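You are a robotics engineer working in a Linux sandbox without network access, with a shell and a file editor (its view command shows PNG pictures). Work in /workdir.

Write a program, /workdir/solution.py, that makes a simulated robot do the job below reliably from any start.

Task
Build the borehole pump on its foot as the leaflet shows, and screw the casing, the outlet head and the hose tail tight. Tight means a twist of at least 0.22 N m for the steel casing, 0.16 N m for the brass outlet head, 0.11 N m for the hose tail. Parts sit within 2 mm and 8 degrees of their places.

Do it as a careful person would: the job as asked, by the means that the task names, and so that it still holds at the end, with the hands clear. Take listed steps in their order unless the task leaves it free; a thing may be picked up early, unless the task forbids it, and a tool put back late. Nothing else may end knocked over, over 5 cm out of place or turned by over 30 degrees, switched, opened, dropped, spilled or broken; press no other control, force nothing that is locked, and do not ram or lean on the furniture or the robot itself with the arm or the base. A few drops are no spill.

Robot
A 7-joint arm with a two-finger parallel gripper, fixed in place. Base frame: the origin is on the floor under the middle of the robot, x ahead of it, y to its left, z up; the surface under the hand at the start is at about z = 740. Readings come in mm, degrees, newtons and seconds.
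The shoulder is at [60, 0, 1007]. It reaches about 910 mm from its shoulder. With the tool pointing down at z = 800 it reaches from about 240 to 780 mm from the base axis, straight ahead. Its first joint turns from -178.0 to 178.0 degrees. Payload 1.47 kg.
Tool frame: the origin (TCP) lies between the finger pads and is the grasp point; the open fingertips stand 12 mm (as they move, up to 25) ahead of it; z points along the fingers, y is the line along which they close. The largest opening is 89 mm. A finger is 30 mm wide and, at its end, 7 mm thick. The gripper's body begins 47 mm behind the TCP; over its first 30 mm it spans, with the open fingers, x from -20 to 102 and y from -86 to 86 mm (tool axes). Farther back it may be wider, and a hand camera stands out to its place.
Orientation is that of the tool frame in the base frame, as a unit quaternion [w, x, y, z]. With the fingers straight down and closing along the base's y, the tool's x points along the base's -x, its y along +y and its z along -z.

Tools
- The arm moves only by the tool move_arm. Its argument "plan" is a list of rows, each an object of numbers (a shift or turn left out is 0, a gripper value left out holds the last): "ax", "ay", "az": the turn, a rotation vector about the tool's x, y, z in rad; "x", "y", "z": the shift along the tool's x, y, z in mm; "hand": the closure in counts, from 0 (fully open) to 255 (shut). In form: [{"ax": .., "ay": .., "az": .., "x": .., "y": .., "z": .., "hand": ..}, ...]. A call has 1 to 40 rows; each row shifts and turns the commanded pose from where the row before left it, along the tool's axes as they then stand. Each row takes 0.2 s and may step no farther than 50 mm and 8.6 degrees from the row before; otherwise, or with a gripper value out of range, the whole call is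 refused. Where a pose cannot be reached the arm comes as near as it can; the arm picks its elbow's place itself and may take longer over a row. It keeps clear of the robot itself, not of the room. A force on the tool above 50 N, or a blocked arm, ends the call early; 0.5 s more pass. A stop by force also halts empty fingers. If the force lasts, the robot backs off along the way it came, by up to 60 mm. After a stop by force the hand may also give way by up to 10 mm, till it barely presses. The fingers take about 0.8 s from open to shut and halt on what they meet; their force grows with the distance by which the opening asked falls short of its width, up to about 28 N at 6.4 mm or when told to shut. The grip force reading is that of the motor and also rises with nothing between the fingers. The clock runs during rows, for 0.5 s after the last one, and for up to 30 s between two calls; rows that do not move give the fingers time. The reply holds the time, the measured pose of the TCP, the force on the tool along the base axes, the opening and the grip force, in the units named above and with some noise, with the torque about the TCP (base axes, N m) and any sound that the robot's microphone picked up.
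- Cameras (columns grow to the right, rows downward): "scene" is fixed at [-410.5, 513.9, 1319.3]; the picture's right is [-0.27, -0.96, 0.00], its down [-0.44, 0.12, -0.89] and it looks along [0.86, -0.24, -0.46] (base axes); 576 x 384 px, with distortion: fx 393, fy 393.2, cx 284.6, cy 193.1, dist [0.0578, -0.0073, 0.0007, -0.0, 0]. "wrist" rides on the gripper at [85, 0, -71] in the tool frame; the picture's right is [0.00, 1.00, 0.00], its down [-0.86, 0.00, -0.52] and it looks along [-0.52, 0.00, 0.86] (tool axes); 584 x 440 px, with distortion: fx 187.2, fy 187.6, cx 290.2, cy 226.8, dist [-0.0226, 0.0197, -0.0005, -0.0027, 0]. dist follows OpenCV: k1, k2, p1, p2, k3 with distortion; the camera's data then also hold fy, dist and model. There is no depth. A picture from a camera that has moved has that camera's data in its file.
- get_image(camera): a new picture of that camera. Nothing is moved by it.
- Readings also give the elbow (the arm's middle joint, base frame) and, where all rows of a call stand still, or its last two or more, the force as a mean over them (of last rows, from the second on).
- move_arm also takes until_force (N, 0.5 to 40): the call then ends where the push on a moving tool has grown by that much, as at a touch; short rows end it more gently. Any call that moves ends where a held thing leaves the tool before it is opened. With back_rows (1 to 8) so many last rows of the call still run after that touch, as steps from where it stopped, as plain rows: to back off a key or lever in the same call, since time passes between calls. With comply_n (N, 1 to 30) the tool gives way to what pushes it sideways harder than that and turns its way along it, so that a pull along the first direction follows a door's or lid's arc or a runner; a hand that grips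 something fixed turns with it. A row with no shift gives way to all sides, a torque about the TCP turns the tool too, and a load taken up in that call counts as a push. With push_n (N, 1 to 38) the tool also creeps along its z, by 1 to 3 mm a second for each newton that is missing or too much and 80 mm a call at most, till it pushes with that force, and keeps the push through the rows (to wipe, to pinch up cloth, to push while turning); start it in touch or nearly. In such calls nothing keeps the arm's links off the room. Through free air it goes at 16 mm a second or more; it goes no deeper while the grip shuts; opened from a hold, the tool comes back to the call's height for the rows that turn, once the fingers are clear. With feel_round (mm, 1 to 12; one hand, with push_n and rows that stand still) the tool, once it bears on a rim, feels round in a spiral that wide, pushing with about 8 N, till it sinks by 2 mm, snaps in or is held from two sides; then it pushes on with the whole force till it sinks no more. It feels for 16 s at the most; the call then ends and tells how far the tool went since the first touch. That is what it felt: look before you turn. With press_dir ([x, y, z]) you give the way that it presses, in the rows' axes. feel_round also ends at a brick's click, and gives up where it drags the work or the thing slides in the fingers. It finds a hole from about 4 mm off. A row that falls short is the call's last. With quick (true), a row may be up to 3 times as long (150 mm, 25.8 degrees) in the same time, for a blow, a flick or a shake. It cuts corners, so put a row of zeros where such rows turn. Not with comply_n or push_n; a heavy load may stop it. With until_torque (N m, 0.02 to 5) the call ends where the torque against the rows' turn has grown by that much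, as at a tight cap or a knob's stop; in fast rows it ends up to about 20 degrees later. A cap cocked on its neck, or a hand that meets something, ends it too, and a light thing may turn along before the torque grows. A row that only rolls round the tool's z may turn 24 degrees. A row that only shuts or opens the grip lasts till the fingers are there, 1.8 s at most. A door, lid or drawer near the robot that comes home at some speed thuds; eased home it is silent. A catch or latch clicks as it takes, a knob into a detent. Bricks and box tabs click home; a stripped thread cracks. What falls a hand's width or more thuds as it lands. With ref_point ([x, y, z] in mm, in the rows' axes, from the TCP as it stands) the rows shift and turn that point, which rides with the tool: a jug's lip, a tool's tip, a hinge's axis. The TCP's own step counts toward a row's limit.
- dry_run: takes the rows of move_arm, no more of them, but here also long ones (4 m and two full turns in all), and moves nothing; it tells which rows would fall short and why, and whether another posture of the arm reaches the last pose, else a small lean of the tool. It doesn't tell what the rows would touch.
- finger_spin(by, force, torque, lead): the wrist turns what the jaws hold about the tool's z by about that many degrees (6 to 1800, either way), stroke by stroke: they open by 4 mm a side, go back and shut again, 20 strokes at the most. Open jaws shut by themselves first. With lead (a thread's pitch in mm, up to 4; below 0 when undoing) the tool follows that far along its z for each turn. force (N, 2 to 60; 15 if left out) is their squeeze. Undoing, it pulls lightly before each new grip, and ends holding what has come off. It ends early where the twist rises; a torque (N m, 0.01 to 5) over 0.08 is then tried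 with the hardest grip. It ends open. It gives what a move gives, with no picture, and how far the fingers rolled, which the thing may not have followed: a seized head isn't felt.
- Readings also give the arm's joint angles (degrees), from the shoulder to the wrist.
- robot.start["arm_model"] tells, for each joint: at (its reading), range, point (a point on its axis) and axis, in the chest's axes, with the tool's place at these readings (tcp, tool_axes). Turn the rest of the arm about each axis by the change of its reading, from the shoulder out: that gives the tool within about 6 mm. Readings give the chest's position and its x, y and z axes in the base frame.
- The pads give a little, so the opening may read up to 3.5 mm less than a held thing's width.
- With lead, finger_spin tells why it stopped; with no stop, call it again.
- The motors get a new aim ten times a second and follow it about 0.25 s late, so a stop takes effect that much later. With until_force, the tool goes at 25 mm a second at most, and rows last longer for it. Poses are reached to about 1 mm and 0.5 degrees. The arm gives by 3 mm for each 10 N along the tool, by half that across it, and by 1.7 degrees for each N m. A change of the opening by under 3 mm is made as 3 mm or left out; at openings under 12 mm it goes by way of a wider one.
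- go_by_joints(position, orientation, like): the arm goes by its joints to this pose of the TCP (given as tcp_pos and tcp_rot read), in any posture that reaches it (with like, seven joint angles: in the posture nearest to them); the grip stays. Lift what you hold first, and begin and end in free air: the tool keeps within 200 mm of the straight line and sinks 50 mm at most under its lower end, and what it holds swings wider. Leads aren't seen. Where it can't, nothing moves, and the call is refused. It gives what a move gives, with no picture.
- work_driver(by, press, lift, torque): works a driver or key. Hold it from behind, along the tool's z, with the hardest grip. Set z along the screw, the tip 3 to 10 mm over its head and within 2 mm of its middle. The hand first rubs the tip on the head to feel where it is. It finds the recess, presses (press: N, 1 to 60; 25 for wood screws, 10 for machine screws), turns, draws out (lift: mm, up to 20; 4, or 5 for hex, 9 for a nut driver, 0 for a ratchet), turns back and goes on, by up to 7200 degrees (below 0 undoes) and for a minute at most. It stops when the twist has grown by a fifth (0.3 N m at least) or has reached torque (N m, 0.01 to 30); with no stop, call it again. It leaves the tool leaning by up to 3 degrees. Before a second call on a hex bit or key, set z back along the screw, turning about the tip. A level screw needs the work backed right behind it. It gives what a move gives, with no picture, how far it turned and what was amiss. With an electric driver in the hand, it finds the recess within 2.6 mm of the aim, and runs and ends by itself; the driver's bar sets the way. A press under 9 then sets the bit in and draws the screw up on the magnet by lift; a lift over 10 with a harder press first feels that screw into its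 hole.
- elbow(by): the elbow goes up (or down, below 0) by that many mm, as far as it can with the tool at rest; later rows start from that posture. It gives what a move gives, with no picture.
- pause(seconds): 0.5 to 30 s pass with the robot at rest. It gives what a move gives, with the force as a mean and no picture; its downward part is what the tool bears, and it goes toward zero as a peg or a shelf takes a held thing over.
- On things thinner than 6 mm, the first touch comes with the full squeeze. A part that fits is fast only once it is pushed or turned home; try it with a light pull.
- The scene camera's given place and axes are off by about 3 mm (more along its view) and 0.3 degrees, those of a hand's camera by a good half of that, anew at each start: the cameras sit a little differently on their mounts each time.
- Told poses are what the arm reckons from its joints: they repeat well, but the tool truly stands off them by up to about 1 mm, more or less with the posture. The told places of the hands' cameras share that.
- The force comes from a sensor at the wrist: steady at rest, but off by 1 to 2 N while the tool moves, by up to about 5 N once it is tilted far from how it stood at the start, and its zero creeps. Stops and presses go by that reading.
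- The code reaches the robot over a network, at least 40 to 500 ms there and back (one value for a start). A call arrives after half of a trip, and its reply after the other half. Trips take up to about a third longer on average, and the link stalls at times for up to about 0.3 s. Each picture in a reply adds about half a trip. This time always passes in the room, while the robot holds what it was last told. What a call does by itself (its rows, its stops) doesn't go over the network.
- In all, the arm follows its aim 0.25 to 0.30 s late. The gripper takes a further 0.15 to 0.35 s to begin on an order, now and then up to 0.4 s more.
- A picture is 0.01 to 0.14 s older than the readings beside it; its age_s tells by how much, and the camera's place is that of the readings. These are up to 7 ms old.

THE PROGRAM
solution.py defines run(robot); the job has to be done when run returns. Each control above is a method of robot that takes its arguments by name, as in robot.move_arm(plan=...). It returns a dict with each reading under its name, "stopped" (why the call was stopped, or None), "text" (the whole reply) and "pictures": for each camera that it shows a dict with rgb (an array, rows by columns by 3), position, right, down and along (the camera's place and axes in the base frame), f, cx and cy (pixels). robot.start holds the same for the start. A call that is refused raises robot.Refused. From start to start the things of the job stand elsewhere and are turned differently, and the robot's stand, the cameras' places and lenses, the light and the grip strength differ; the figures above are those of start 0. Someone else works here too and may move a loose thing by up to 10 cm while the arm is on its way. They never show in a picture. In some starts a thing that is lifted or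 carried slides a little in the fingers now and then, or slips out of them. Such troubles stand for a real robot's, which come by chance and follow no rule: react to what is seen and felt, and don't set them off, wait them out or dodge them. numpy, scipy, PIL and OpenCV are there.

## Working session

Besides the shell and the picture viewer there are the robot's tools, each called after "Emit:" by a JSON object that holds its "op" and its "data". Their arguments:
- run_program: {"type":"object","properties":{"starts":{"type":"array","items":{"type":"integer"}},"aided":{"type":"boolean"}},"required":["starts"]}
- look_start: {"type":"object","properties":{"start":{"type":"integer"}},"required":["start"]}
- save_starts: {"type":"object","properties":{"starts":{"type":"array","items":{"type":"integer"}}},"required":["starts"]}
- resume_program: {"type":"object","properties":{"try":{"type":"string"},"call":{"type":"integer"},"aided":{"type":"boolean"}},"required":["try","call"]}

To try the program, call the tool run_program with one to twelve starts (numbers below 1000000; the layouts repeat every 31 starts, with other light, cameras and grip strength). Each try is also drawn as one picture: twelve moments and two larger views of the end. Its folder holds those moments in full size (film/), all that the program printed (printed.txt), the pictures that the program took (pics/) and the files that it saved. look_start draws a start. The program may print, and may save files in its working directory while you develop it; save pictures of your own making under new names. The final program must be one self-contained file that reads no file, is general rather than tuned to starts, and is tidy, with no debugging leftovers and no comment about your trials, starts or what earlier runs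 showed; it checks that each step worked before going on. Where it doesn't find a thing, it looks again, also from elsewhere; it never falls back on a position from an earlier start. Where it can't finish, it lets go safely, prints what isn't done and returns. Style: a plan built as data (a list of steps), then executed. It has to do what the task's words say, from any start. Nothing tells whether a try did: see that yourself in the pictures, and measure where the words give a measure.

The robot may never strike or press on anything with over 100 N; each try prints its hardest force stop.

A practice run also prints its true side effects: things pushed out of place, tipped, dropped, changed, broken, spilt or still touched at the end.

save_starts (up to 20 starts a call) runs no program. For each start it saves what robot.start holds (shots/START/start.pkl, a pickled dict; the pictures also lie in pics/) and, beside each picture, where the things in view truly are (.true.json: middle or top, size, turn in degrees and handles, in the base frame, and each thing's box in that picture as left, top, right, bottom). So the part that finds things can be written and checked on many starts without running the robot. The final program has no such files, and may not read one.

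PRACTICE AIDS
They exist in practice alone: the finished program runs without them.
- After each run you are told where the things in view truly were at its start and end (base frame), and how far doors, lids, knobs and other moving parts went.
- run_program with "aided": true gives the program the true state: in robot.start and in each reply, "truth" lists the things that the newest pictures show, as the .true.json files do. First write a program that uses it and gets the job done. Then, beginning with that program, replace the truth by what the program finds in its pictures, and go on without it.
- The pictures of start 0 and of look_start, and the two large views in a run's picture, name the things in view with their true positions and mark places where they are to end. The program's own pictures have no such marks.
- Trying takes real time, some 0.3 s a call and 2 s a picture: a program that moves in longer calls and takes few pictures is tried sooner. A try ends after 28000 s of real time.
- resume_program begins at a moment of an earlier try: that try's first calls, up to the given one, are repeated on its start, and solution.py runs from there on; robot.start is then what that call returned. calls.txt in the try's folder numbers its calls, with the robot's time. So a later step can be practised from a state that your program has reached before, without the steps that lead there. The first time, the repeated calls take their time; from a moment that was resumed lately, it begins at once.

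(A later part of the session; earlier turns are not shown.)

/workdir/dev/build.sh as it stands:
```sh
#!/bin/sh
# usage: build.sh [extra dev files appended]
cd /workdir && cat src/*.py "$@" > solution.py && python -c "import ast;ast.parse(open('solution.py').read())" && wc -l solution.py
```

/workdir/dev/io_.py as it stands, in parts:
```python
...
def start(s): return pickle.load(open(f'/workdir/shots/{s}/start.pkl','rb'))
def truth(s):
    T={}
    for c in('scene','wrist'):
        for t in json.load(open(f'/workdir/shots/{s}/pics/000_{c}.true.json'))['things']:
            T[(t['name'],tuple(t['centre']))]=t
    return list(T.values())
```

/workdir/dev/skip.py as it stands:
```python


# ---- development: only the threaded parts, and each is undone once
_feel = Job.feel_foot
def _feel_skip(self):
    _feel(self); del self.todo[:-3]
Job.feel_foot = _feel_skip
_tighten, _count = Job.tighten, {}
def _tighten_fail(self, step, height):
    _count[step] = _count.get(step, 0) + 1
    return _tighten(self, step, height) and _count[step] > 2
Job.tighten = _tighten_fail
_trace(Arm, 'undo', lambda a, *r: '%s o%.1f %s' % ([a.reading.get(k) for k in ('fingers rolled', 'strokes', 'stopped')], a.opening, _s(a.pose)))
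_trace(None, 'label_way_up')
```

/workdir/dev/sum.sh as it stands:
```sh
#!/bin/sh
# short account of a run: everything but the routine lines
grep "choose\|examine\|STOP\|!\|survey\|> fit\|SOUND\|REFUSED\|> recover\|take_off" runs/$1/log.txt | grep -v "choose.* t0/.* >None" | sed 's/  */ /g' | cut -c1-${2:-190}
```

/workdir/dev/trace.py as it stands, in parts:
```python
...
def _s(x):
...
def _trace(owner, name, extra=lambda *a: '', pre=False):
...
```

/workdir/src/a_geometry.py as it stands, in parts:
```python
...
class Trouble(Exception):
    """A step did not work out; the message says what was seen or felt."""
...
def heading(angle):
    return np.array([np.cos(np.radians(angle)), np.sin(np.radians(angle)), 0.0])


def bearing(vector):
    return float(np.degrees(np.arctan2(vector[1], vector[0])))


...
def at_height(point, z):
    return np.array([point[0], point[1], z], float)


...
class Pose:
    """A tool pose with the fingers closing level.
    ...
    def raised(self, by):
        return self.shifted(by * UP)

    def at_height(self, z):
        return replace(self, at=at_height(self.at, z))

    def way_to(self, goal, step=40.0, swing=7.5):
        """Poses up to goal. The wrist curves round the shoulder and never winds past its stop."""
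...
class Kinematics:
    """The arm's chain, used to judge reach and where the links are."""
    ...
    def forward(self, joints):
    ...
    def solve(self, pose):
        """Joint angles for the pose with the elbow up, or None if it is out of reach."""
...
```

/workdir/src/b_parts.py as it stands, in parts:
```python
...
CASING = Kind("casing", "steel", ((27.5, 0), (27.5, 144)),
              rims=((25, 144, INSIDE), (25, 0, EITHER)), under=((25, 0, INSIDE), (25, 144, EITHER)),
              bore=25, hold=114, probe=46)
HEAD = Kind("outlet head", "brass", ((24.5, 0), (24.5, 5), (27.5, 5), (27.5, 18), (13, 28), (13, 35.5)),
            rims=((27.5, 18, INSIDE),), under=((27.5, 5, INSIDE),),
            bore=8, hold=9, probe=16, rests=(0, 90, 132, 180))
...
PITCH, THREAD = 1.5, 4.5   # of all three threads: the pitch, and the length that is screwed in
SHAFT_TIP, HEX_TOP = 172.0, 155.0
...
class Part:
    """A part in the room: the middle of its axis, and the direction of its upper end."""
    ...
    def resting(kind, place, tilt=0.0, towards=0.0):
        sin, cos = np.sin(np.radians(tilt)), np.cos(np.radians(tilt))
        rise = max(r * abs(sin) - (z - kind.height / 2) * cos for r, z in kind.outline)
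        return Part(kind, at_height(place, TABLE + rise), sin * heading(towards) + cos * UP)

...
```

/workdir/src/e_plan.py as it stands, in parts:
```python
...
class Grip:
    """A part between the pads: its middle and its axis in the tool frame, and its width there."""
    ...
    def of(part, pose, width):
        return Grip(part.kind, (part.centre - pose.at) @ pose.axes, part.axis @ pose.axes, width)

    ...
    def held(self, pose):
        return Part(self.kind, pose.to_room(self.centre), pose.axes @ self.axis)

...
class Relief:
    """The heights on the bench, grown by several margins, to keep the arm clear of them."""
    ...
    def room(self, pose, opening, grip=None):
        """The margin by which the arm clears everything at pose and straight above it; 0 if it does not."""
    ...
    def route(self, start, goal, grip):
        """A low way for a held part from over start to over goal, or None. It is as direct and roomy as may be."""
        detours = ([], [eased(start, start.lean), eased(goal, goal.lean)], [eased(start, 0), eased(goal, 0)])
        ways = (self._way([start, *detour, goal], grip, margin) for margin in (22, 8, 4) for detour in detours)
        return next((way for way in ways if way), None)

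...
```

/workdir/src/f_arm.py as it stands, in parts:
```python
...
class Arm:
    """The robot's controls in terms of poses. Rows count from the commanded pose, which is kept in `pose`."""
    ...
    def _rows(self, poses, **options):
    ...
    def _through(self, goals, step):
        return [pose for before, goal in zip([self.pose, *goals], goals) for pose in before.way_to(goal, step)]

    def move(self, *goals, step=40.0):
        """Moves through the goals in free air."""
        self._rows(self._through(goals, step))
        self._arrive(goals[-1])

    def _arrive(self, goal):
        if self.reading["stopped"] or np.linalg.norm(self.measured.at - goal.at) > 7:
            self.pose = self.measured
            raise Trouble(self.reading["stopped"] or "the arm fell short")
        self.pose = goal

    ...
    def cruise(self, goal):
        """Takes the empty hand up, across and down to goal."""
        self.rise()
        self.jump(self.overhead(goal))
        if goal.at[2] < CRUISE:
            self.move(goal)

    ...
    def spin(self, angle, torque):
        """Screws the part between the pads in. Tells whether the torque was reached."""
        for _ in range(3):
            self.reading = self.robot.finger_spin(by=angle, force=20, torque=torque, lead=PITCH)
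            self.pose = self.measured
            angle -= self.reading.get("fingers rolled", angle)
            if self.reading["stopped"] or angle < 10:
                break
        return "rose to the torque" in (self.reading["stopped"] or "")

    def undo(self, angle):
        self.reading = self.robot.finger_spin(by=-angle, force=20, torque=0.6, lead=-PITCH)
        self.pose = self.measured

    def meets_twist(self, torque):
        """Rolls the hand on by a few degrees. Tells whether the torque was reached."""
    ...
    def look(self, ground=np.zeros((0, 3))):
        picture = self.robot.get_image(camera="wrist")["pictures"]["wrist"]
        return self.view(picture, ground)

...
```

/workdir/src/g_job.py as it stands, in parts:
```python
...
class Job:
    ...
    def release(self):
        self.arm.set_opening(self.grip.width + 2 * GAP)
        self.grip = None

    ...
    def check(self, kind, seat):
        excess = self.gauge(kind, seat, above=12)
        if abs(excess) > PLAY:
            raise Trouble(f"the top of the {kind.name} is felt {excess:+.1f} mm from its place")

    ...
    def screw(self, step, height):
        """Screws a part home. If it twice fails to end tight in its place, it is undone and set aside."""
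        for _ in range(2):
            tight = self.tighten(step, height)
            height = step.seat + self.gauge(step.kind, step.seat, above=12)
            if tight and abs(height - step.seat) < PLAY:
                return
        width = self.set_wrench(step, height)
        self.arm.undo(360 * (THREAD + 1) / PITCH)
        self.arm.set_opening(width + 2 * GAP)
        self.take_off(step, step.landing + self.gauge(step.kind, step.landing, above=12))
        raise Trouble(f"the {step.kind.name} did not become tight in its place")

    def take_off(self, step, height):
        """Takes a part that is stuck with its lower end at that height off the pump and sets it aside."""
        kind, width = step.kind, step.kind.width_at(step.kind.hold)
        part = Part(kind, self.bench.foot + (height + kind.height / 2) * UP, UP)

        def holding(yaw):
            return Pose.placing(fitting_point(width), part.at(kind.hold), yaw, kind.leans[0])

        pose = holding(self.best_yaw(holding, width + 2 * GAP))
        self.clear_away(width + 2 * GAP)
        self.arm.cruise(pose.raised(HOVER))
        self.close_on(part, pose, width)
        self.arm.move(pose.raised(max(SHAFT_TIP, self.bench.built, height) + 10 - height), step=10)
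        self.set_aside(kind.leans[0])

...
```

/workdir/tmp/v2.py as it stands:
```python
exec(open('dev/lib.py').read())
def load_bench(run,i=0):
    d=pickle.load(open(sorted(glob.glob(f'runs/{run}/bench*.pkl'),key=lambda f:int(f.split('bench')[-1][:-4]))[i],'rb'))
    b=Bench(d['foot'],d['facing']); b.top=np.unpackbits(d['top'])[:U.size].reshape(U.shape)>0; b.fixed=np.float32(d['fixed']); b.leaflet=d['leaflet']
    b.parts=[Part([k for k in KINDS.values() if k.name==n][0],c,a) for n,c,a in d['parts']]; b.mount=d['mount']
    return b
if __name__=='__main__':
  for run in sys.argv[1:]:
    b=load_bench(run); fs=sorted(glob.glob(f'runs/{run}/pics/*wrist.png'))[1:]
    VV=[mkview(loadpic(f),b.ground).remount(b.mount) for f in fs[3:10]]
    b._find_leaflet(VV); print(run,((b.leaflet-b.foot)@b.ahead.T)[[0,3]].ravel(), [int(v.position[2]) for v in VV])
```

```bash
cd /workdir && cat > tmp/q2.py <<'E'
exec(open('tmp/ds.py').read())
b=load_bench('033_start5'); b.built=196; kin=Kinematics(start(5))
b.parts=[p for p in b.parts if p.kind not in (CASING,HEAD)]
print([(p.kind.name[-5:],p.centre[:2].astype(int)) for p in b.parts]); print(b.leaflet)
a=Pose(np.array([683.6,186.2,777.8]),121,-33); g=Pose(np.array([569.9,134.7,786.5]),66,57)
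grip=Grip.of(Part.resting(HEAD,(688.1,178.6),90,121),a,55); r=Relief(b,kin,b.parts,b.built)
for i,p in enumerate(r.route(a,g,grip)): print(i+1,p.at,'%.0f %.0f r%.0f'%(p.yaw,p.lean,p.roll),kin.solve(p).astype(int),r.room(p,55,grip),'%.0f'%grip.held(p).lowest)
E
python tmp/q2.py; grep -n "" runs/033_start5/calls.txt | sed -n '276,281p'; ls runs/033_start5/film
```

```text
[('guide', array([656,  66])), ('eller', array([296, 461])), ('eller', array([378, 317])), ('eller', array([511, 425])), ('eller', array([603, 250])), ('eller', array([606, 303])), ('fuser', array([686,  28])), ('fuser', array([413, 156])), ('fuser', array([455, 227])), ('fuser', array([692, -59])), ('fuser', array([638, -83])), ('oppet', array([381, 375])), ('creen', array([490, 389])), (' tail', array([242, 394]))]
[[ 782.8  249.4  740. ]
 [ 906.6  373.  1005. ]
 [ 949.   415.5  740. ]
 [ 478.9  553.5  740. ]
 [ 602.7  677.2 1005. ]
 [ 645.1  719.6  740. ]]
1 [683.6 186.2 797.8] 121 -33 r92 [ 25  45   0  83 -41  55 -69] 22 760
2 [668.7 174.5 797.8] 118 -28 r91 [ 24  42   0  87 -35  53 -71] 22 758
3 [654.1 165.2 797.8] 115 -23 r90 [ 22  39   0  91 -29  51 -73] 22 757
4 [639.9 158.2 797.8] 112 -18 r89 [ 20  36   0  95 -23  49 -75] 22 756
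5 [626.5 153.1 797.8] 109 -13 r88 [ 19  34   0  98 -17  48 -77] 22 755
6 [614.1 149.8 797.8] 106 -8 r87 [ 17  32   0 102 -11  46 -80] 22 754
7 [602.9 148.1 797.8] 103 -3 r86 [ 16  29   0 105  -4  44 -83] 22 754
8 [593.  147.5 797.8] 100 2 r85 [ 14  28   0 108   2  43 -86] 22 754
9 [584.5 147.8 797.8] 97 7 r84 [ 13  26   0 111  10  41 -90] 22 754
10 [577.6 148.7 797.8] 93 12 r83 [ 12  25   0 113  18  40 -95] 22 754
11 [572.1 149.9 797.8] 90 17 r82 [  11   24    0  116   27   39 -100] 22 755
12 [568.2 151.  797.8] 87 22 r81 [  10   23    0  118   35   38 -105] 22 756
13 [565.6 151.7 797.8] 84 27 r80 [   9   23    0  119   44   38 -110] 22 757
14 [564.3 151.8 797.8] 81 32 r79 [   8   22    0  121   53   38 -116] 22 759
15 [564.1 151.  797.8] 78 37 r78 [   6   22    0  122   62   39 -122] 22 761
16 [564.8 149.  797.8] 75 42 r77 [   5   23    0  123   70   41 -128] 22 763
17 [566.2 145.8 797.8] 72 47 r76 [   3   23    0  124   78   43 -134] 22 766
18 [568.  141.  797.8] 69 52 r75 [   1   24    0  125   86   46 -140] 22 768
19 [569.9 134.7 797.8] 66 57 r74 [   0   24    0  126   92   50 -145] 22 771
276:276 485.9 s get_image
277:277 488.1 s move_arm
278:278 490.4 s go_by_joints
279:279 493.2 s move_arm
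280:280 493.3 s get_image
281:281 495.5 s move_arm
00_851s.png
01_898s.png
02_997s.png
03_1107s.png
04_1279s.png
05_1488s.png
06_1653s.png
07_1833s.png
08_2035s.png
09_2272s.png
10_2546s.png
11_2816s.png
```

```bash
cd /workdir && cat >> tmp/q2.py <<'E'
tcp,R,pts,ax=kin.forward(np.array([-24.0, 23.5, 34.0, 123.5, 42.3, 31.0, -109.5]))
yaw=bearing(R[:,1])+90; print(tcp,yaw,np.degrees(np.arctan2(R[:,2]@heading(yaw),-R[2,2])),R[2,1]); print(pts)
E
python tmp/q2.py | tail -8; grep -n " 157[0-9]\.[0-9] s" runs/033_start5/calls.txt; grep "^27[89] \|^280" runs/033_start5/full.txt | cut -c1-900; grep -c . runs/033_start5/printed.txt; python - <<'E'
import json
for l in open('/workdir/runs/033_start5/truth.jsonl'):
    c,_,T=json.loads(l)
    if 270<c<300: print(c,[(t[0][-8:],t[1],t[3]) for t in T if abs(t[1][0]-570)<130 and abs(t[1][1]-120)<160])
E
```

```text
[572.4 155.5 822.5] 79.53967559362455 35.42157907630386 0.032993004029018204
[[  60.     0.1 1007.1]
 [  60.     0.1 1007.1]
 [ 166.8  -47.4 1275.8]
 [ 215.2  -36.8 1258.5]
 [ 472.6   49.6 1035.8]
 [ 472.6   49.6 1035.8]
 [ 552.5   70.9  944.6]]
770:770 1571.2 s move_arm
771:771 1573.1 s move_arm
772:772 1577.5 s move_arm
773:773 1579.7 s move_arm
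278 move_arm t: 1577.5 | tcp_pos: [571.8, 155.7, 822.4] | force: [-1.1, 1.6, 3.0] | wrist_torque: [-0.22, -0.02, -0.04] | opening: 0.0 | finger_force: 19.0 | joint angles: [-24.0, 23.5, 34.0, 123.5, 42.3, 31.0, -109.5] | stopped in row 17: the force on the tool passed its limit at 50 N (the readings are from after the stop); the commanded pose is now the measured one
279 move_arm t: 1579.7 | tcp_pos: [563.6, 157.4, 1093.8] | force: [-0.2, 0.5, 0.7] | wrist_torque: [-0.14, 0.01, -0.01] | opening: 0.0 | finger_force: 19.2 | joint angles: [-27.1, -1.4, 30.9, 105.5, 37.1, 68.6, -87.9]
280 move_arm t: 1581.1 | tcp_pos: [563.7, 157.8, 1093.3] | force: [-0.1, 0.8, 1.0] | mean force: [-0.15, 0.78, 1.05] | wrist_torque: [-0.21, 0.01, -0.01] | opening: 15.8 | finger_force: 0.1 | joint angles: [-27.0, -1.4, 31.0, 105.6, 37.1, 68.5, -88.0]
10
274 [('impeller', [603.0, 250.0, 745.0], 180), ('diffuser', [685.0, 29.0, 751.0], 180), ('diffuser', [455.0, 228.0, 751.0], 0), ('ft guide', [656.0, 67.0, 755.0], 180), ('let head', [689.0, 179.0, 768.0], 90)]
290 [('impeller', [603.0, 250.0, 745.0], 180), ('diffuser', [685.0, 29.0, 751.0], 180), ('diffuser', [455.0, 228.0, 751.0], 0), ('ft guide', [656.0, 67.0, 755.0], 180), ('let head', [578.0, 184.0, 758.0], 180)]
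293 [('impeller', [603.0, 250.0, 745.0], 180), ('diffuser', [685.0, 29.0, 751.0], 180), ('diffuser', [455.0, 228.0, 751.0], 0), ('ft guide', [656.0, 67.0, 755.0], 180), ('let head', [578.0, 184.0, 758.0], 180)]
296 [('impeller', [603.0, 250.0, 745.0], 180), ('diffuser', [685.0, 29.0, 751.0], 180), ('diffuser', [455.0, 228.0, 751.0], 0), ('ft guide', [656.0, 67.0, 755.0], 180), ('let head', [578.0, 184.0, 758.0], 180)]
```

```bash
cd /workdir && cat > dev/t_carry.py <<'E'


def run(robot):
    np.set_printoptions(precision=1, suppress=True)
    arm = Arm(robot); arm.pose = Pose(np.array([683.6,186.2,777.8]),121,-33); g = Pose(np.array([569.9,134.7,797.8]),66,57)
    a = arm.pose.raised(20); way = [a, *a.way_to(g, 25)]
    def show(): m = arm.measured; print(m.at, '%.1f %.1f' % (m.yaw, m.lean), 'want', arm.pose.at, arm.opening, arm.reading['force'], arm.reading['joint angles'], arm.reading['stopped'])
    arm._rows(way[:9]); show(); arm.look(); robot.get_image(camera='scene')
    arm._rows(way[9:13]); show(); arm.look()
    arm._rows(way[13:]); show(); arm.look()
E
dev/build.sh dev/t_carry.py
```

```text
1657 solution.py
```

Emit:
{"op": "resume_program", "data": {"try": "033_start5", "call": 771}}

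```text
start 5: the program ran to its end; ended at 1587 s after 7 calls; force stops 1, the hardest at 50 N; side effects: bp head is still touched; picture: runs/034_start5/film.png
truly, at the start (base frame, mm): blue intake screen middle [460.0, 422.0, 751.0], turned -64.0 degrees; cream impeller middle [633.0, 212.0, 746.0], turned 151.0 degrees; black diffuser middle [642.0, 105.0, 751.0], turned 133.0 degrees; cream impeller middle [574.0, 375.0, 746.0], turned 108.0 degrees; black diffuser middle [639.0, -84.0, 751.0], turned -4.0 degrees; cream impeller middle [378.0, 317.0, 746.0], turned -6.0 degrees; black diffuser middle [412.0, 157.0, 751.0], turned -163.0 degrees; cream impeller middle [606.0, 303.0, 746.0], turned -5.0 degrees; black diffuser middle [694.0, -9.0, 751.0], turned 118.0 degrees; cream impeller middle [296.0, 461.0, 746.0], turned 108.0 degrees; black diffuser middle [455.0, 228.0, 751.0], turned 53.0 degrees; green shaft guide middle [765.0, 32.0, 755.0], turned 20.0 degrees; red poppet middle [314.0, 372.0, 755.0], turned 69.0 degrees; steel casing middle [710.0, 168.0, 812.0], turned 87.0 degrees; brass outlet head middle [553.0, 78.0, 758.0], turned -140.0 degrees; hose tail middle [517.0, 183.0, 763.0], turned 142.0 degrees
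truly, at the end (base frame, mm): blue intake screen middle [491.0, 390.0, 757.0], turned -66.0 degrees; cream impeller middle [603.0, 250.0, 745.0], turned -168.0 degrees; black diffuser middle [685.0, 29.0, 751.0], turned -43.0 degrees; cream impeller middle [511.0, 425.0, 746.0], turned 88.0 degrees; black diffuser middle [639.0, -84.0, 751.0], turned -4.0 degrees; cream impeller middle [359.0, 344.0, 746.0], turned -9.0 degrees; black diffuser middle [412.0, 157.0, 751.0], turned -163.0 degrees; cream impeller middle [606.0, 303.0, 746.0], turned -5.0 degrees; black diffuser middle [692.0, -59.0, 751.0], turned -61.0 degrees; cream impeller middle [296.0, 461.0, 746.0], turned 108.0 degrees; black diffuser middle [455.0, 228.0, 751.0], turned 53.0 degrees; green shaft guide middle [656.0, 67.0, 755.0], turned -21.0 degrees; red poppet middle [382.0, 375.0, 755.0], turned 109.0 degrees; steel casing middle [321.0, 261.0, 767.0], turned 113.0 degrees; brass outlet head middle [583.0, 120.0, 816.0], turned 173.0 degrees; leaflet middle [699.0, 463.0, 873.0], turned -46.0 degrees
[609.  146.3 764.3] 96.6 6.1 want [584.5 147.8 726.7] 56.5 [-1.9, -0.1, 5.0] [-2.6, 33.2, 17.0, 110.9, -7.0, 31.6, -79.8] stopped in row 9: the arm was blocked (hand on something outside); the commanded pose is now the measured one
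[590.7 148.2 769.5] 84.0 27.2 want [565.6 151.7 735.7] 53.3 [0.9, -1.6, 3.6] [-26.1, 34.6, 37.3, 120.6, 15.5, 21.4, -95.1] None
[588.  133.8 830.2] 65.8 59.1 want [569.9 134.7 797.8] 52.9 [0.0, 1.0, -1.2] [-66.9, 57.6, 72.8, 132.5, 33.9, 6.4, -117.4] None
```

```bash
cd /workdir && for r in runs/027_start0 runs/028_start* runs/032_start5; do python - $r <<'E'
import sys,re,numpy as np
J=[[float(x) for x in m.split(',')] for m in re.findall(r'joint angles: \[([^\]]*)\]',open(sys.argv[1]+'/full.txt').read())]
J=np.array(J); print(sys.argv[1],len(J),np.percentile(abs(J[:,2]),[50,90,97,100]).round(),np.percentile(J[:,5],[0,3,10]).round())
E
done
cat > dev/t_carry.py <<'E'


def run(robot):
    np.set_printoptions(precision=1, suppress=True, linewidth=200)
    arm = Arm(robot)
    def show(t): m = arm.measured; print(t, arm.reading['t'], m.at - arm.pose.at, '%.1f %.1f' % (m.yaw, m.lean), np.int32(arm.reading['joint angles']), arm.reading['elbow'], arm.reading['stopped'])
    for mode in (0, 1):
        a = Pose(np.array([683.6,186.2,1000]),121,-33); g = Pose(np.array([569.9,134.7,1000]),66,57)
        arm.cruise(a); show('start')
        way = [p.at_height(1000) for p in a.way_to(g, 25)]
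        for k in range(0, len(way), 6):
            arm._rows(way[k:k + 6]); show('rows')
            if mode:
                arm.reading = robot.elbow(by=100); show('  elbow'); print(arm.reading['text'][-200:]) if k == 0 else 0
E
dev/build.sh dev/t_carry.py
```

```text
runs/027_start0 461 [ 5. 16. 21. 28.] [18. 28. 38.]
runs/028_start1 402 [ 3. 16. 21. 32.] [-52.  19.  34.]
runs/028_start15 1290 [ 2. 10. 21. 60.] [-51.  32.  38.]
runs/028_start18 565 [ 2. 13. 22. 28.] [25. 32. 37.]
runs/028_start2 381 [ 3. 14. 23. 70.] [-21. -12.  23.]
runs/028_start6 283 [ 4. 14. 16. 17.] [22. 30. 37.]
runs/028_start8 301 [ 4. 13. 16. 25.] [11. 28. 35.]
runs/032_start5 1037 [ 2. 16. 35. 88.] [-52.  28.  37.]
1661 solution.py
```

Emit:
{"op": "run_program", "data": {"starts": [5]}}

```text
start 5: the program ran to its end; ended at 29 s after 17 calls; force stops 0; side effects: none; picture: runs/035_start5/film.png
truly, at the start (base frame, mm): blue intake screen middle [460.0, 422.0, 751.0], turned -64.0 degrees; cream impeller middle [633.0, 212.0, 746.0], turned 151.0 degrees; black diffuser middle [642.0, 105.0, 751.0], turned 133.0 degrees; cream impeller middle [574.0, 375.0, 746.0], turned 108.0 degrees; black diffuser middle [639.0, -84.0, 751.0], turned -4.0 degrees; cream impeller middle [378.0, 317.0, 746.0], turned -6.0 degrees; black diffuser middle [412.0, 157.0, 751.0], turned -163.0 degrees; cream impeller middle [606.0, 303.0, 746.0], turned -5.0 degrees; black diffuser middle [694.0, -9.0, 751.0], turned 118.0 degrees; cream impeller middle [296.0, 461.0, 746.0], turned 108.0 degrees; black diffuser middle [455.0, 228.0, 751.0], turned 53.0 degrees; green shaft guide middle [765.0, 32.0, 755.0], turned 20.0 degrees; red poppet middle [314.0, 372.0,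 755.0], turned 69.0 degrees; steel casing middle [710.0, 168.0, 812.0], turned 87.0 degrees; brass outlet head middle [553.0, 78.0, 758.0], turned -140.0 degrees; hose tail middle [517.0, 183.0, 763.0], turned 142.0 degrees
truly, at the end (base frame, mm): blue intake screen middle [460.0, 422.0, 751.0], turned -64.0 degrees; cream impeller middle [633.0, 212.0, 746.0], turned 151.0 degrees; black diffuser middle [642.0, 105.0, 751.0], turned 133.0 degrees; cream impeller middle [574.0, 375.0, 746.0], turned 108.0 degrees; black diffuser middle [639.0, -84.0, 751.0], turned -4.0 degrees; cream impeller middle [378.0, 317.0, 746.0], turned -6.0 degrees; black diffuser middle [412.0, 157.0, 751.0], turned -163.0 degrees; cream impeller middle [606.0, 303.0, 746.0], turned -5.0 degrees; black diffuser middle [694.0, -9.0, 751.0], turned 118.0 degrees; cream impeller middle [296.0, 461.0, 746.0], turned 108.0 degrees; black diffuser middle [455.0, 228.0, 751.0], turned 53.0 degrees; green shaft guide middle [765.0, 32.0, 755.0], turned 20.0 degrees; red poppet middle [314.0, 372.0, 755.0], turned 69.0 degrees; steel casing middle [710.0, 168.0, 812.0], turned 87.0 degrees; brass outlet head middle [553.0, 78.0, 758.0], turned -140.0 degrees; hose tail middle [517.0, 183.0, 763.0], turned 142.0 degrees
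start 8.8 [0.1 0.2 0.7] 120.7 -33.2 [ 26  33   1  70 -35  76 -84] [244.0, 92.9, 1222.1] None
rows 10.6 [0.  0.5 0.2] 102.8 -3.0 [ 11  17   5  89  -5  73 -84] [192.0, 33.0, 1272.0] None
rows 12.4 [-0.1 -0.1  0.1] 84.3 27.0 [  1   5   5 109  29  62 -90] [138.0, 7.1, 1293.9] None
rows 14.2 [ 0.4 -0.8  0. ] 65.9 57.0 [  -3   -1    1  127   72   54 -114] [107.1, -0.9, 1300.9] None
start 20.4 [-0.4 -0.4 -0.3] 120.9 -33.0 [ 28  33  -1  71 -33  75 -84] [239.8, 96.9, 1223.0] None
rows 22.5 [ 0.4 -0.3 -0.5] 102.6 -2.9 [ 14  17   2  89  -3  73 -84] [191.8, 35.9, 1270.7] None
  elbow 23.4 [ 0.6 -0.1 -0.3] 102.6 -2.9 [ 14  17   2  89  -3  73 -84] [192.2, 37.1, 1271.0] None
3.7, 73.3, -84.9]
elbow: [192.2, 37.1, 1271.0]
out of reach, approached as far as the arm can: row 1
chest position: [-0.0, 0.1, 1007.1]
chest axes: [[1.0, 0.0, 0.0], [0.0, 1.0, 0.0], [0.0, 0.0, 1.0]]
rows 25.4 [ 0.3 -0.5  0.4] 84.3 26.9 [  5   5   1 109  29  62 -90] [138.1, 9.1, 1294.1] None
  elbow 26.4 [ 0.2 -0.4  0.2] 84.3 26.9 [  5   5   1 109  29  62 -90] [138.1, 9.1, 1294.1] None
rows 28.2 [-0.  -0.6  0.4] 65.8 57.2 [   0   -1   -2  127   72   54 -114] [107.0, -2.0, 1301.1] None
  elbow 29.1 [-0.  -0.5  0. ] 65.8 57.1 [   0   -1   -2  127   72   54 -114] [107.0, -2.0, 1301.1] None
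```

```bash
cd /workdir && python - <<'E'
def sub(f,a,b):
    s=open(f).read(); assert s.count(a)==1,(f,a,s.count(a)); open(f,'w').write(s.replace(a,b))
f='src/f_arm.py'
sub(f,'''        """Moves through the goals in free air."""
        self._rows(self._through(goals, step))
        self._arrive(goals[-1])
''','''        """Moves through the goals in free air. Where the lean changes much, the elbow is kept from swinging out."""
        way = self._through(goals, step)
        for stretch in np.array_split(way, min(int(np.ptp([pose.lean for pose in way]) / 25) + 1, len(way))):
            self._rows(list(stretch))
            self._arrive(stretch[-1])
            if abs(self.reading["joint angles"][2]) > 15:
                self.reading = self.robot.elbow(by=100)
        self._arrive(goals[-1])

    def pull_up(self, by):
        if self._rows(self.pose.way_to(self.pose.raised(by), 5), until_force=15):
            self.pose = self.measured
            raise Trouble(self.reading["stopped"])
''')
sub(f,'''        """Screws the part between the pads in. Tells whether the torque was reached."""
        for _ in range(3):
            self.reading = self.robot.finger_spin(by=angle, force=20, torque=torque, lead=PITCH)
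            self.pose = self.measured
            angle -= self.reading.get("fingers rolled", angle)
            if self.reading["stopped"] or angle < 10:
                break
''','''        """Screws the part between the pads in, or out if the angle is below 0. Tells whether the torque was reached."""
        for _ in range(3):
            self.reading = self.robot.finger_spin(by=angle, force=20, torque=torque, lead=np.copysign(PITCH, angle))
            self.pose = self.measured
            angle -= self.reading.get("fingers rolled", angle)
            if self.reading["stopped"] or abs(angle) < 10:
                break
''')
sub(f,'''    def undo(self, angle):
        self.reading = self.robot.finger_spin(by=-angle, force=20, torque=0.6, lead=-PITCH)
        self.pose = self.measured

''','')
f='src/g_job.py'
sub(f,'self.arm.undo(360 * (THREAD + 1) / PITCH)','self.arm.spin(-360 * (THREAD + 1.5) / PITCH, torque=0.6)')
sub(f,'''        self.arm.move(pose.raised(max(SHAFT_TIP, self.bench.built, height) + 10 - height), step=10)
''','''        try:
            self.arm.pull_up(max(SHAFT_TIP, self.bench.built, height) + 10 - height)
        except Trouble:
            self.release()
            raise
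''')
sub('dev/skip.py',"_trace(Arm, 'undo', lambda a, *r: '%s o%.1f %s' % ([a.reading.get(k) for k in ('fingers rolled', 'strokes', 'stopped')], a.opening, _s(a.pose)))\n",'')
E
dev/build.sh dev/trace.py
```

```text
1730 solution.py
```

Emit:
{"op": "run_program", "data": {"starts": [77,80,82,90,79,86], "aided": true}}

```text
start 77: the program ran to its end; ended at 1264 s after 521 calls; force stops 0; side effects: none; picture: runs/036_start77/film.png
truly, at the start (base frame, mm): blue intake screen middle [311.0, 688.0, 751.0], turned -62.0 degrees; cream impeller middle [189.0, 480.0, 746.0], turned 135.0 degrees; black diffuser middle [380.0, 215.0, 751.0], turned -158.0 degrees; cream impeller middle [212.0, 545.0, 746.0], turned -20.0 degrees; black diffuser middle [595.0, 297.0, 751.0], turned 146.0 degrees; cream impeller middle [343.0, 497.0, 746.0], turned 5.0 degrees; black diffuser middle [604.0, 171.0, 751.0], turned -93.0 degrees; cream impeller middle [287.0, 449.0, 746.0], turned -126.0 degrees; black diffuser middle [503.0, 142.0, 751.0], turned -112.0 degrees; cream impeller middle [425.0, 479.0, 746.0], turned -62.0 degrees; black diffuser middle [502.0, 436.0, 751.0], turned 31.0 degrees; green shaft guide middle [297.0, 285.0, 755.0], turned 101.0 degrees; red poppet middle [499.0, 345.0, 755.0], turned -124.0 degrees; steel casing middle [491.0, 263.0, 812.0], turned 163.0 degrees; brass outlet head middle [746.0, 199.0, 758.0], turned 166.0 degrees; hose tail middle [378.0, 334.0, 763.0], turned -119.0 degrees
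truly, at the end (base frame, mm): blue intake screen middle [410.0, 396.0, 779.0], turned -73.0 degrees; steel casing middle [410.0, 396.0, 864.0], turned -172.0 degrees; brass outlet head middle [410.0, 396.0, 948.0], turned -143.0 degrees; hose tail middle [410.0, 396.0, 980.0], turned -99.0 degrees; leaflet middle [587.0, 562.0, 873.0], turned -43.0 degrees; small drilled block middle [265.0, 598.0, 751.0], turned -45.0 degrees
The pump is built, and its three threads are tight.
calls 521 real 862 s

start 80: the program ran to its end; ended at 1640 s after 682 calls; force stops 0; side effects: none; picture: runs/036_start80/film.png
truly, at the start (base frame, mm): blue intake screen middle [400.0, 421.0, 751.0], turned -98.0 degrees; cream impeller middle [429.0, 131.0, 746.0], turned 74.0 degrees; black diffuser middle [614.0, 272.0, 751.0], turned -92.0 degrees; cream impeller middle [304.0, 335.0, 745.0], turned -64.0 degrees; black diffuser middle [486.0, 81.0, 751.0], turned 137.0 degrees; cream impeller middle [501.0, 332.0, 746.0], turned -106.0 degrees; black diffuser middle [838.0, 273.0, 751.0], turned -141.0 degrees; cream impeller middle [373.0, 535.0, 746.0], turned -39.0 degrees; black diffuser middle [822.0, 134.0, 751.0], turned -134.0 degrees; cream impeller middle [384.0, 200.0, 746.0], turned -129.0 degrees; black diffuser middle [565.0, -14.0, 751.0], turned -63.0 degrees; green shaft guide middle [645.0, 18.0, 755.0], turned -138.0 degrees; red poppet middle [224.0, 275.0, 755.0], turned 93.0 degrees; steel casing middle [697.0, 132.0, 812.0], turned -48.0 degrees; brass outlet head middle [610.0, 151.0, 758.0], turned -45.0 degrees; hose tail middle [332.0, 350.0, 751.0], turned 51.0 degrees
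truly, at the end (base frame, mm): blue intake screen middle [446.0, 290.0, 779.0], turned -162.0 degrees; green shaft guide middle [446.0, 290.0, 914.0], turned -103.0 degrees; red poppet middle [446.0, 290.0, 931.0], turned 70.0 degrees; steel casing middle [445.0, 290.0, 864.0], turned -34.0 degrees; brass outlet head middle [565.0, 135.0, 758.0], turned -57.0 degrees; hose tail middle [565.0, 135.0, 794.0], turned -160.0 degrees; leaflet middle [632.0, 477.0, 873.0], turned -45.0 degrees
Trouble with the hose tail: stopped in row 2: the held thing left the tool; the commanded pose is now the measured one
Trouble with the hose tail: the fingers did not close on the hose tail
Trouble with the hose tail: the top of the hose tail is felt +4.4 mm from its place
Trouble with the hose tail: the arm fell short
Trouble with the hose tail: the arm fell short
Trouble with the hose tail: the arm fell short
Stopped: the hose tail could not be fitted. Not fitted: hose tail.
calls 682 real 1194 s

start 82: the program ran to its end; ended at 1288 s after 614 calls; force stops 0; side effects: none; picture: runs/036_start82/film.png
truly, at the start (base frame, mm): blue intake screen middle [619.0, -160.0, 751.0], turned 99.0 degrees; cream impeller middle [397.0, 2.0, 746.0], turned -94.0 degrees; black diffuser middle [382.0, -325.0, 751.0], turned 89.0 degrees; cream impeller middle [432.0, -196.0, 746.0], turned -50.0 degrees; black diffuser middle [415.0, -405.0, 751.0], turned 176.0 degrees; cream impeller middle [738.0, 124.0, 746.0], turned -27.0 degrees; black diffuser middle [338.0, -192.0, 751.0], turned -11.0 degrees; cream impeller middle [360.0, -114.0, 746.0], turned 165.0 degrees; black diffuser middle [482.0, -318.0, 751.0], turned 89.0 degrees; cream impeller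 middle [391.0, 149.0, 746.0], turned 111.0 degrees; black diffuser middle [713.0, -433.0, 751.0], turned -10.0 degrees; green shaft guide middle [539.0, -471.0, 755.0], turned -169.0 degrees; red poppet middle [405.0, -29.0, 758.0], turned 30.0 degrees; steel casing middle [560.0, -566.0, 812.0], turned 61.0 degrees; brass outlet head middle [597.0, -283.0, 758.0], turned 10.0 degrees; hose tail middle [487.0, 65.0, 763.0], turned -62.0 degrees
truly, at the end (base frame, mm): blue intake screen middle [520.0, -160.0, 779.0], turned 127.0 degrees; black diffuser middle [520.0, -160.0, 872.0], turned 89.0 degrees; black diffuser middle [520.0, -160.0, 834.0], turned -168.0 degrees; black diffuser middle [520.0, -160.0, 853.0], turned -24.0 degrees; black diffuser middle [520.0, -160.0, 815.0], turned 98.0 degrees; black diffuser middle [520.0, -160.0, 891.0], turned -46.0 degrees; green shaft guide middle [520.0, -160.0, 914.0], turned 163.0 degrees; red poppet middle [512.0, -160.0, 943.0], turned 58.0 degrees; steel casing middle [560.0, -566.0, 812.0], turned 61.0 degrees; brass outlet head middle [597.0, -283.0, 758.0], turned 10.0 degrees; hose tail middle [487.0, 65.0, 763.0], turned -62.0 degrees; leaflet middle [774.0, -161.0, 873.0], turned -90.0 degrees; small drilled block middle [560.0, 85.0, 751.0], turned -90.0 degrees
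Trouble with the diffuser: the fingers did not close on the diffuser
Trouble with the diffuser: stopped in row 8: the held thing left the tool; the commanded pose is now the measured one
Trouble with the poppet: the poppet stops 6 mm over its place
Trouble with the poppet: the arm fell short
Trouble with the poppet: the top of the poppet is felt +2.8 mm from its place
Trouble with the poppet: the fingers met something on their way down to the poppet
Trouble with the poppet: the fingers met something on their way down to the poppet
Trouble with the poppet: the fingers met something on their way down to the poppet
Stopped: the poppet could not be fitted. Not fitted: poppet, casing, outlet head, hose tail.
calls 614 real 1572 s

start 90: the program ran to its end; ended at 1135 s after 445 calls; force stops 0; side effects: none; picture: runs/036_start90/film.png
truly, at the start (base frame, mm): blue intake screen middle [707.0, -112.0, 751.0], turned 14.0 degrees; cream impeller middle [455.0, -14.0, 746.0], turned -92.0 degrees; black diffuser middle [499.0, -87.0, 751.0], turned 22.0 degrees; cream impeller middle [688.0, -9.0, 746.0], turned 179.0 degrees; black diffuser middle [555.0, -169.0, 751.0], turned 135.0 degrees; cream impeller middle [544.0, 5.0, 745.0], turned -107.0 degrees; black diffuser middle [679.0, -281.0, 751.0], turned 170.0 degrees; cream impeller middle [565.0, 212.0, 746.0], turned 45.0 degrees; black diffuser middle [630.0, -463.0, 751.0], turned 81.0 degrees; cream impeller middle [504.0, 80.0, 746.0], turned -138.0 degrees; black diffuser middle [466.0, -221.0, 751.0], turned -73.0 degrees; green shaft guide middle [492.0, -318.0, 755.0], turned 180.0 degrees; red poppet middle [546.0, -6.0, 766.0], turned 147.0 degrees; steel casing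 middle [766.0, -472.0, 812.0], turned 137.0 degrees; brass outlet head middle [749.0, -367.0, 758.0], turned -171.0 degrees; hose tail middle [599.0, 98.0, 763.0], turned 129.0 degrees
truly, at the end (base frame, mm): blue intake screen middle [620.0, -110.0, 779.0], turned 43.0 degrees; steel casing middle [620.0, -110.0, 864.0], turned 143.0 degrees; brass outlet head middle [620.0, -110.0, 948.0], turned -156.0 degrees; hose tail middle [620.0, -110.0, 980.0], turned 158.0 degrees; leaflet middle [884.0, -110.0, 873.0], turned -90.0 degrees; small drilled block middle [660.0, 135.0, 751.0], turned -90.0 degrees
The pump is built, and its three threads are tight.
calls 445 real 868 s

start 79: the program ran to its end; ended at 1137 s after 448 calls; force stops 0; side effects: none; picture: runs/036_start79/film.png
truly, at the start (base frame, mm): blue intake screen middle [477.0, 510.0, 751.0], turned -133.0 degrees; cream impeller middle [392.0, 334.0, 746.0], turned -92.0 degrees; black diffuser middle [287.0, 371.0, 751.0], turned 123.0 degrees; cream impeller middle [210.0, 525.0, 746.0], turned 95.0 degrees; black diffuser middle [690.0, 303.0, 751.0], turned 44.0 degrees; cream impeller middle [261.0, 574.0, 746.0], turned -143.0 degrees; black diffuser middle [647.0, 360.0, 751.0], turned -144.0 degrees; cream impeller middle [492.0, 275.0, 746.0], turned -88.0 degrees; black diffuser middle [613.0, 35.0, 751.0], turned 38.0 degrees; cream impeller middle [460.0, 660.0, 746.0], turned 123.0 degrees; black diffuser middle [412.0, 234.0, 751.0], turned -169.0 degrees; green shaft guide middle [575.0, 227.0, 755.0], turned -22.0 degrees; red poppet middle [334.0, 427.0, 755.0], turned 107.0 degrees; steel casing middle [899.0, 291.0, 812.0], turned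 42.0 degrees; brass outlet head middle [870.0, 131.0, 758.0], turned 26.0 degrees; hose tail middle [549.0, 473.0, 763.0], turned -127.0 degrees
truly, at the end (base frame, mm): blue intake screen middle [516.0, 360.0, 779.0], turned -176.0 degrees; steel casing middle [516.0, 361.0, 864.0], turned 105.0 degrees; brass outlet head middle [516.0, 361.0, 948.0], turned 54.0 degrees; hose tail middle [516.0, 361.0, 980.0], turned -115.0 degrees; leaflet middle [721.0, 522.0, 873.0], turned -44.0 degrees; small drilled block middle [371.0, 562.0, 751.0], turned -45.0 degrees
The pump is built, and its three threads are tight.
calls 448 real 814 s

start 86: the program ran to its end; ended at 1289 s after 550 calls; force stops 0; side effects: none; picture: runs/036_start86/film.png
truly, at the start (base frame, mm): blue intake screen middle [545.0, 412.0, 751.0], turned 31.0 degrees; cream impeller middle [513.0, 158.0, 746.0], turned -13.0 degrees; black diffuser middle [687.0, -34.0, 751.0], turned -20.0 degrees; cream impeller middle [485.0, 327.0, 746.0], turned -125.0 degrees; black diffuser middle [536.0, 68.0, 751.0], turned -112.0 degrees; cream impeller middle [321.0, 294.0, 746.0], turned 70.0 degrees; black diffuser middle [767.0, 58.0, 751.0], turned -42.0 degrees; cream impeller middle [326.0, 512.0, 746.0], turned 105.0 degrees; black diffuser middle [631.0, 319.0, 751.0], turned 24.0 degrees; cream impeller middle [387.0, 260.0, 746.0], turned -91.0 degrees; black diffuser middle [656.0, 238.0, 751.0], turned -40.0 degrees; green shaft guide middle [621.0, 102.0, 755.0], turned 126.0 degrees; red poppet middle [434.0, 202.0, 755.0], turned -161.0 degrees; steel casing middle [913.0, 226.0, 812.0], turned 116.0 degrees; brass outlet head middle [700.0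, 165.0, 758.0], turned -7.0 degrees; hose tail middle [416.0, 321.0, 763.0], turned -150.0 degrees
truly, at the end (base frame, mm): blue intake screen middle [551.0, 255.0, 779.0], turned -12.0 degrees; steel casing middle [552.0, 255.0, 864.0], turned 166.0 degrees; brass outlet head middle [552.0, 255.0, 948.0], turned 14.0 degrees; hose tail middle [552.0, 255.0, 980.0], turned -163.0 degrees; leaflet middle [725.0, 446.0, 873.0], turned -44.0 degrees; small drilled block middle [407.0, 456.0, 751.0], turned -45.0 degrees
Trouble with the impeller: the fingers did not close on the impeller
The pump is built, and its three threads are tight.
calls 550 real 929 s
```

```bash
cd /workdir; grep -v "rims\|hex_corner\|> carry" runs/036_start80/log.txt | sed 's/  */ /g' | awk '/fit \(outlet/{f=1} f' | cut -c1-185 | sed 's/; the commanded.*//' | head -90
```

```text
427 > fit (outlet head@190.5)
427 choose(outlet head) -> head[611.7 150.3 757.8] t0/0 P[608.5 143.4 772.2] y65 l45.0 r67 >None 
434 lower(P[607.3 144.4 772. ] y65 l45.0 r67) -> 0.67 d[-0. 0.5 0.7] F[0.3, -0.2, 1.9]
435 close_on(head[610.5 151.4 757.6] t0/0, P[607.3 144.4 772. ] y65 l45.0 r67, 55.00) -> None o54.8 G[-4.8 -0. 15.6] l45.0 j[ 7 30 -2 117 84 38 -132]
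437 look_in_hand() -> None G[-6.2 0.6 16.3] l45.1 j[ 10 -14 0 138 54 57 -107] [('let head', [442.0, 219.0, 972.0], -24.0, 0)]
439 lower(P[445. 282.8 965.6] y87 l45.1 r71) -> 2.39 d[0.2 0.1 2.4] F[0.0, -0.1, 3.2]
443 lower(P[445.6 282.1 992.9] y87 l45.0 r71) -> 5.78 d[ 0.4 -0.4 0. ] F[1.1, -0.2, 2.5]
444 gauge(outlet head, 195.00) -> -0.22 
444 > screw (outlet head@190.5, 195.00)
449 lower(P[446.1 289.9 963.8] y37 l0.0 r0) -> -0.20 d[ 0.1 0.4 -0.2] F[0.6, 0.0, 1.3]
451 STOP finger_spin the twist at the wrist rose to the torque asked for
451 spin(1440.00, 0.22) -> True [10.0, 2, 'the twist at the wrist rose to the torque asked for'] T[0.04, 0.08, 0.0] P[446.1 289.6 960.3] y43 l-0.1 r6
453 STOP move_arm stopped in row 3: the torque grew by the amount asked
453 meets_twist(0.18) -> True [None, None, 'stopped in row 3: the torque grew by the amount asked
459 lower(P[445.6 282.1 988.4] y87 l45.0 r71) -> 5.88 d[ 0.7 -0.1 0. ] F[0.9, 0.1, 1.9]
460 gauge(outlet head, 190.50) -> -0.12 
460 > fit (hose tail@217)
460 choose(hose tail) -> tail[332.7 351.8 751.7] t95/136 P[328.8 355.6 771.9] y136 l-33.0 r67 >57.0 
467 lower(P[328.8 355.6 771.9] y136 l-33.0 r67) -> 0.75 d[0.1 0.3 0.8] F[1.2, -0.5, 0.8]
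468 close_on(tail[332.7 351.8 751.7] t95/136, P[328.8 355.6 771.9] y136 l-33.0 r67, 24.00) -> None o25.2 G[ 6.5 -0. 19.9] l62.0 j[ 57 23 9 122 -43 55 -37]
468 > set_aside (57.00)
471 STOP move_arm stopped in row 2: the held thing left the tool
471 SOUND thud
471 ! carry: Trouble('stopped in row 2: the held thing left the tool
471 ! set_aside: Trouble('stopped in row 2: the held thing left the tool
471 > recover (hose tail@217)
477 lower(P[ 445.7 282.6 1029.4] y87 l45.0 r71) -> 0.60 d[ 0.7 -0.1 0.6] F[0.8, -0.1, 1.5]
478 gauge(hose tail, 221.50) -> -5.40 
478 > screw (hose tail@217, 216.10)
483 lower(P[446.1 289.9 992. ] y37 l0.0 r0) -> -0.12 d[-0.2 0.1 -0.1] F[0.8, -0.1, 1.1]
484 STOP finger_spin the jaws are shut, and hold nothing
484 spin(240.00, 0.15) -> False [0.0, 0, 'the jaws are shut, and hold nothing'] T[0.03, 0.14, 0.0] P[445.9 290. 992. ] y37 l-0.0 r-0
490 lower(P[ 439. 291.5 1024.9] y-13 l45.0 r-71) -> 1.30 d[ 0.2 -0.1 1.3] F[0.5, -1.1, 1.4]
491 gauge(hose tail, 217) -> -4.70 
496 lower(P[446.1 289.9 988.2] y37 l0.0 r0) -> -0.32 d[-0.1 0.2 -0.3] F[0.8, -0.4, 1.2]
497 STOP finger_spin the twist at the wrist rose to the torque asked for
497 spin(240.00, 0.15) -> True [1.0, 2, 'the twist at the wrist rose to the torque asked for'] T[-0.01, 0.12, 0.01] P[446.2 289.9 988. ] y27 l-0.1 r-10
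499 STOP move_arm stopped in row 4: the torque grew by the amount asked
499 meets_twist(0.13) -> True [None, None, 'stopped in row 4: the torque grew by the amount asked
505 lower(P[ 439. 291.5 1024.9] y-13 l45.0 r-71) -> 1.20 d[0.3 0.5 1.2] F[0.1, -1.0, 1.2]
506 gauge(hose tail, 217) -> -4.80 
511 lower(P[446.1 289.9 988.1] y37 l0.0 r0) -> 0.28 d[ 0.1 -0.1 0.3] F[0.7, 0.0, 0.6]
513 spin(-1440.00) -> False [-570.0, 5, None] T[0.07, 0.15, 0.0] P[445.4 289.5 992.7] y37 l-0.5 r-0
519 lower(P[ 439. 291.5 1029.4] y-13 l45.0 r-71) -> 1.20 d[-0.1 0.4 1.2] F[0.1, -0.8, 0.9]
520 gauge(hose tail, 221.50) -> -4.80 
520 > take_off (hose tail@217, 216.70)
526 lower(P[ 436.4 292.1 1009.1] y-13 l45.0 r-72) -> -0.62 d[ 0.1 0.4 -0.6] F[0.5, -1.0, 0.9]
528 ! close_on: Trouble('the fingers did not close on the hose tail')
528 ! take_off: Trouble('the fingers did not close on the hose tail')
528 ! screw: Trouble('the fingers did not close on the hose tail')
528 > recover (hose tail@217)
533 lower(P[ 439. 291.5 1029.4] y-13 l45.0 r-71) -> -1.50 d[ 0. 0.2 -1.5] F[0.4, -0.7, 1.1]
534 gauge(hose tail, 221.50) -> -7.50 
576 examine(tail[429.7 504.6 751.7] t95/25) -> tail[429.3 510.5 751.7] t95/40 [('ose tail', [428.0, 513.0, 751.0], 56.0, 90)]
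576 survey() -> None 1 parts (tail[429.3 510.5 751.7] t95/40)
576 choose(hose tail) -> tail[429.3 510.5 751.7] t95/40 P[420.7 503.3 770.3] y40 l15.0 r-17 >15.0 
583 lower(P[420.7 503.3 770.3] y40 l15.0 r-17) -> 1.34 d[-0.2 -0.6 1.3] F[0.8, -0.7, 0.9]
584 close_on(tail[429.3 510.5 751.7] t95/40, P[420.7 503.3 770.3] y40 l15.0 r-17, 24.00) -> None o25.2 G[ 6. 0. 20.8] l110.0 j[ 56 35 -1 106 -7 23 22]
584 > set_aside (15.00)
587 lower(P[505.1 155.3 767.3] y-32 l15.0 r-58) -> 4.75 d[-0.4 0.6 0. ] F[0.5, -0.8, 0.8]
606 examine(tail[514.5 149.5 753.4] t95/-32) -> tail[516.4 150.4 751.7] t95/-28 [('ose tail', [515.0, 150.0, 751.0], -24.0, 90)]
606 choose(hose tail) -> tail[516.4 150.4 751.7] t95/-28 P[521.1 147.9 771.9] y-28 l-33.0 r-36 >57.0 
614 lower(P[521.1 147.9 771.9] y-28 l-33.0 r-36) -> -0.05 d[ 0.3 0.2 -0. ] F[0.7, -0.1, 0.5]
615 close_on(tail[516.4 150.4 751.7] t95/-28, P[521.1 147.9 771.9] y-28 l-33.0 r-36, 24.00) -> None o25.5 G[ 6.5 -0. 19.9] l62.0 j[ 9 38 0 96 20 73 26]
615 > set_aside (57.00)
620 lower(P[532.5 176.1 766. ] y20 l57.0 r0) -> 3.90 d[-0. 0.1 0. ] F[-0.1, -1.2, 1.5]
639 examine(tail[551.5 183.2 764.5] t5/20) -> tail[551.7 184.6 763. ] t0/0 [('ose tail', [551.0, 185.0, 763.0], -160.0, 0)]
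639 choose(hose tail) -> tail[551.7 184.6 763. ] t0/0 P[548.4 175.3 792.4] y71 l45.0 r69 >None 
647 lower(P[548.8 176. 792.4] y71 l45.0 r69) -> -0.46 d[ 0.4 0.4 -0.5] F[0.2, -0.7, 1.2]
648 close_on(tail[552. 185.3 762.9] t0/0, P[548.8 176. 792.4] y71 l45.0 r69, 13.40) -> None o13.3 G[-13.8 -0. 27.8] l45.0 j[ 6 21 3 127 83 37 -134]
650 look_in_hand() -> None G[-14.4 0.1 27.7] l45.5 j[ 6 -17 3 134 52 62 -102] [('ose tail', [443.0, 219.0, 997.0], -143.0, 0)]
652 lower(P[ 445.5 280.2 1011.1] y87 l45.5 r72) -> 6.65 d[0. 0.4 0. ] F[-0.4, -0.6, 1.9]
653 feel_down() -> None d[0. 0. 0.] F[-1.0, -0.3, 10.3]
654 lower(P[ 444.7 280.2 1011.1] y86 l47.0 r71) -> 4.75 d[ 0.1 -0.1 4.8] F[-3.6, -0.8, 18.4]
658 lower(P[ 445.5 282.6 1029.4] y86 l45.0 r70) -> 10.40 d[-0.8 0.6 0. ] F[-0.4, -0.6, 1.7]
659 gauge(hose tail, 221.50) -> 4.40 
659 > recover (hose tail@217)
664 lower(P[ 445.5 282.6 1029.4] y86 l45.0 r70) -> 10.40 d[-1.2 0.7 0. ] F[-0.2, -0.7, 1.6]
665 gauge(hose tail, 221.50) -> 4.40 
665 > take_off (hose tail@217, 225.90)
671 lower(P[ 445.5 280. 1018.3] y87 l45.0 r72) -> -0.52 d[ 0.3 0.3 -0.5] F[0.0, -0.8, 1.3]
672 close_on(tail[446.1 289.9 988.9] t0/0, P[ 445.5 280. 1018.3] y87 l45.0 r72, 13.40) -> None o13.3 G[-13.8 0. 27.8] l45.0 j[ 20 -12 0 132 53 52 -97]
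673 > set_aside (45)
674 ! carry: Trouble('the arm fell short')
674 ! set_aside: Trouble('the arm fell short')
674 ! take_off: Trouble('the arm fell short')
674 ! recover: Trouble('the arm fell short')
674 > recover (hose tail@217)
675 ! recover: Trouble('the arm fell short')
675 > recover (hose tail@217)
```

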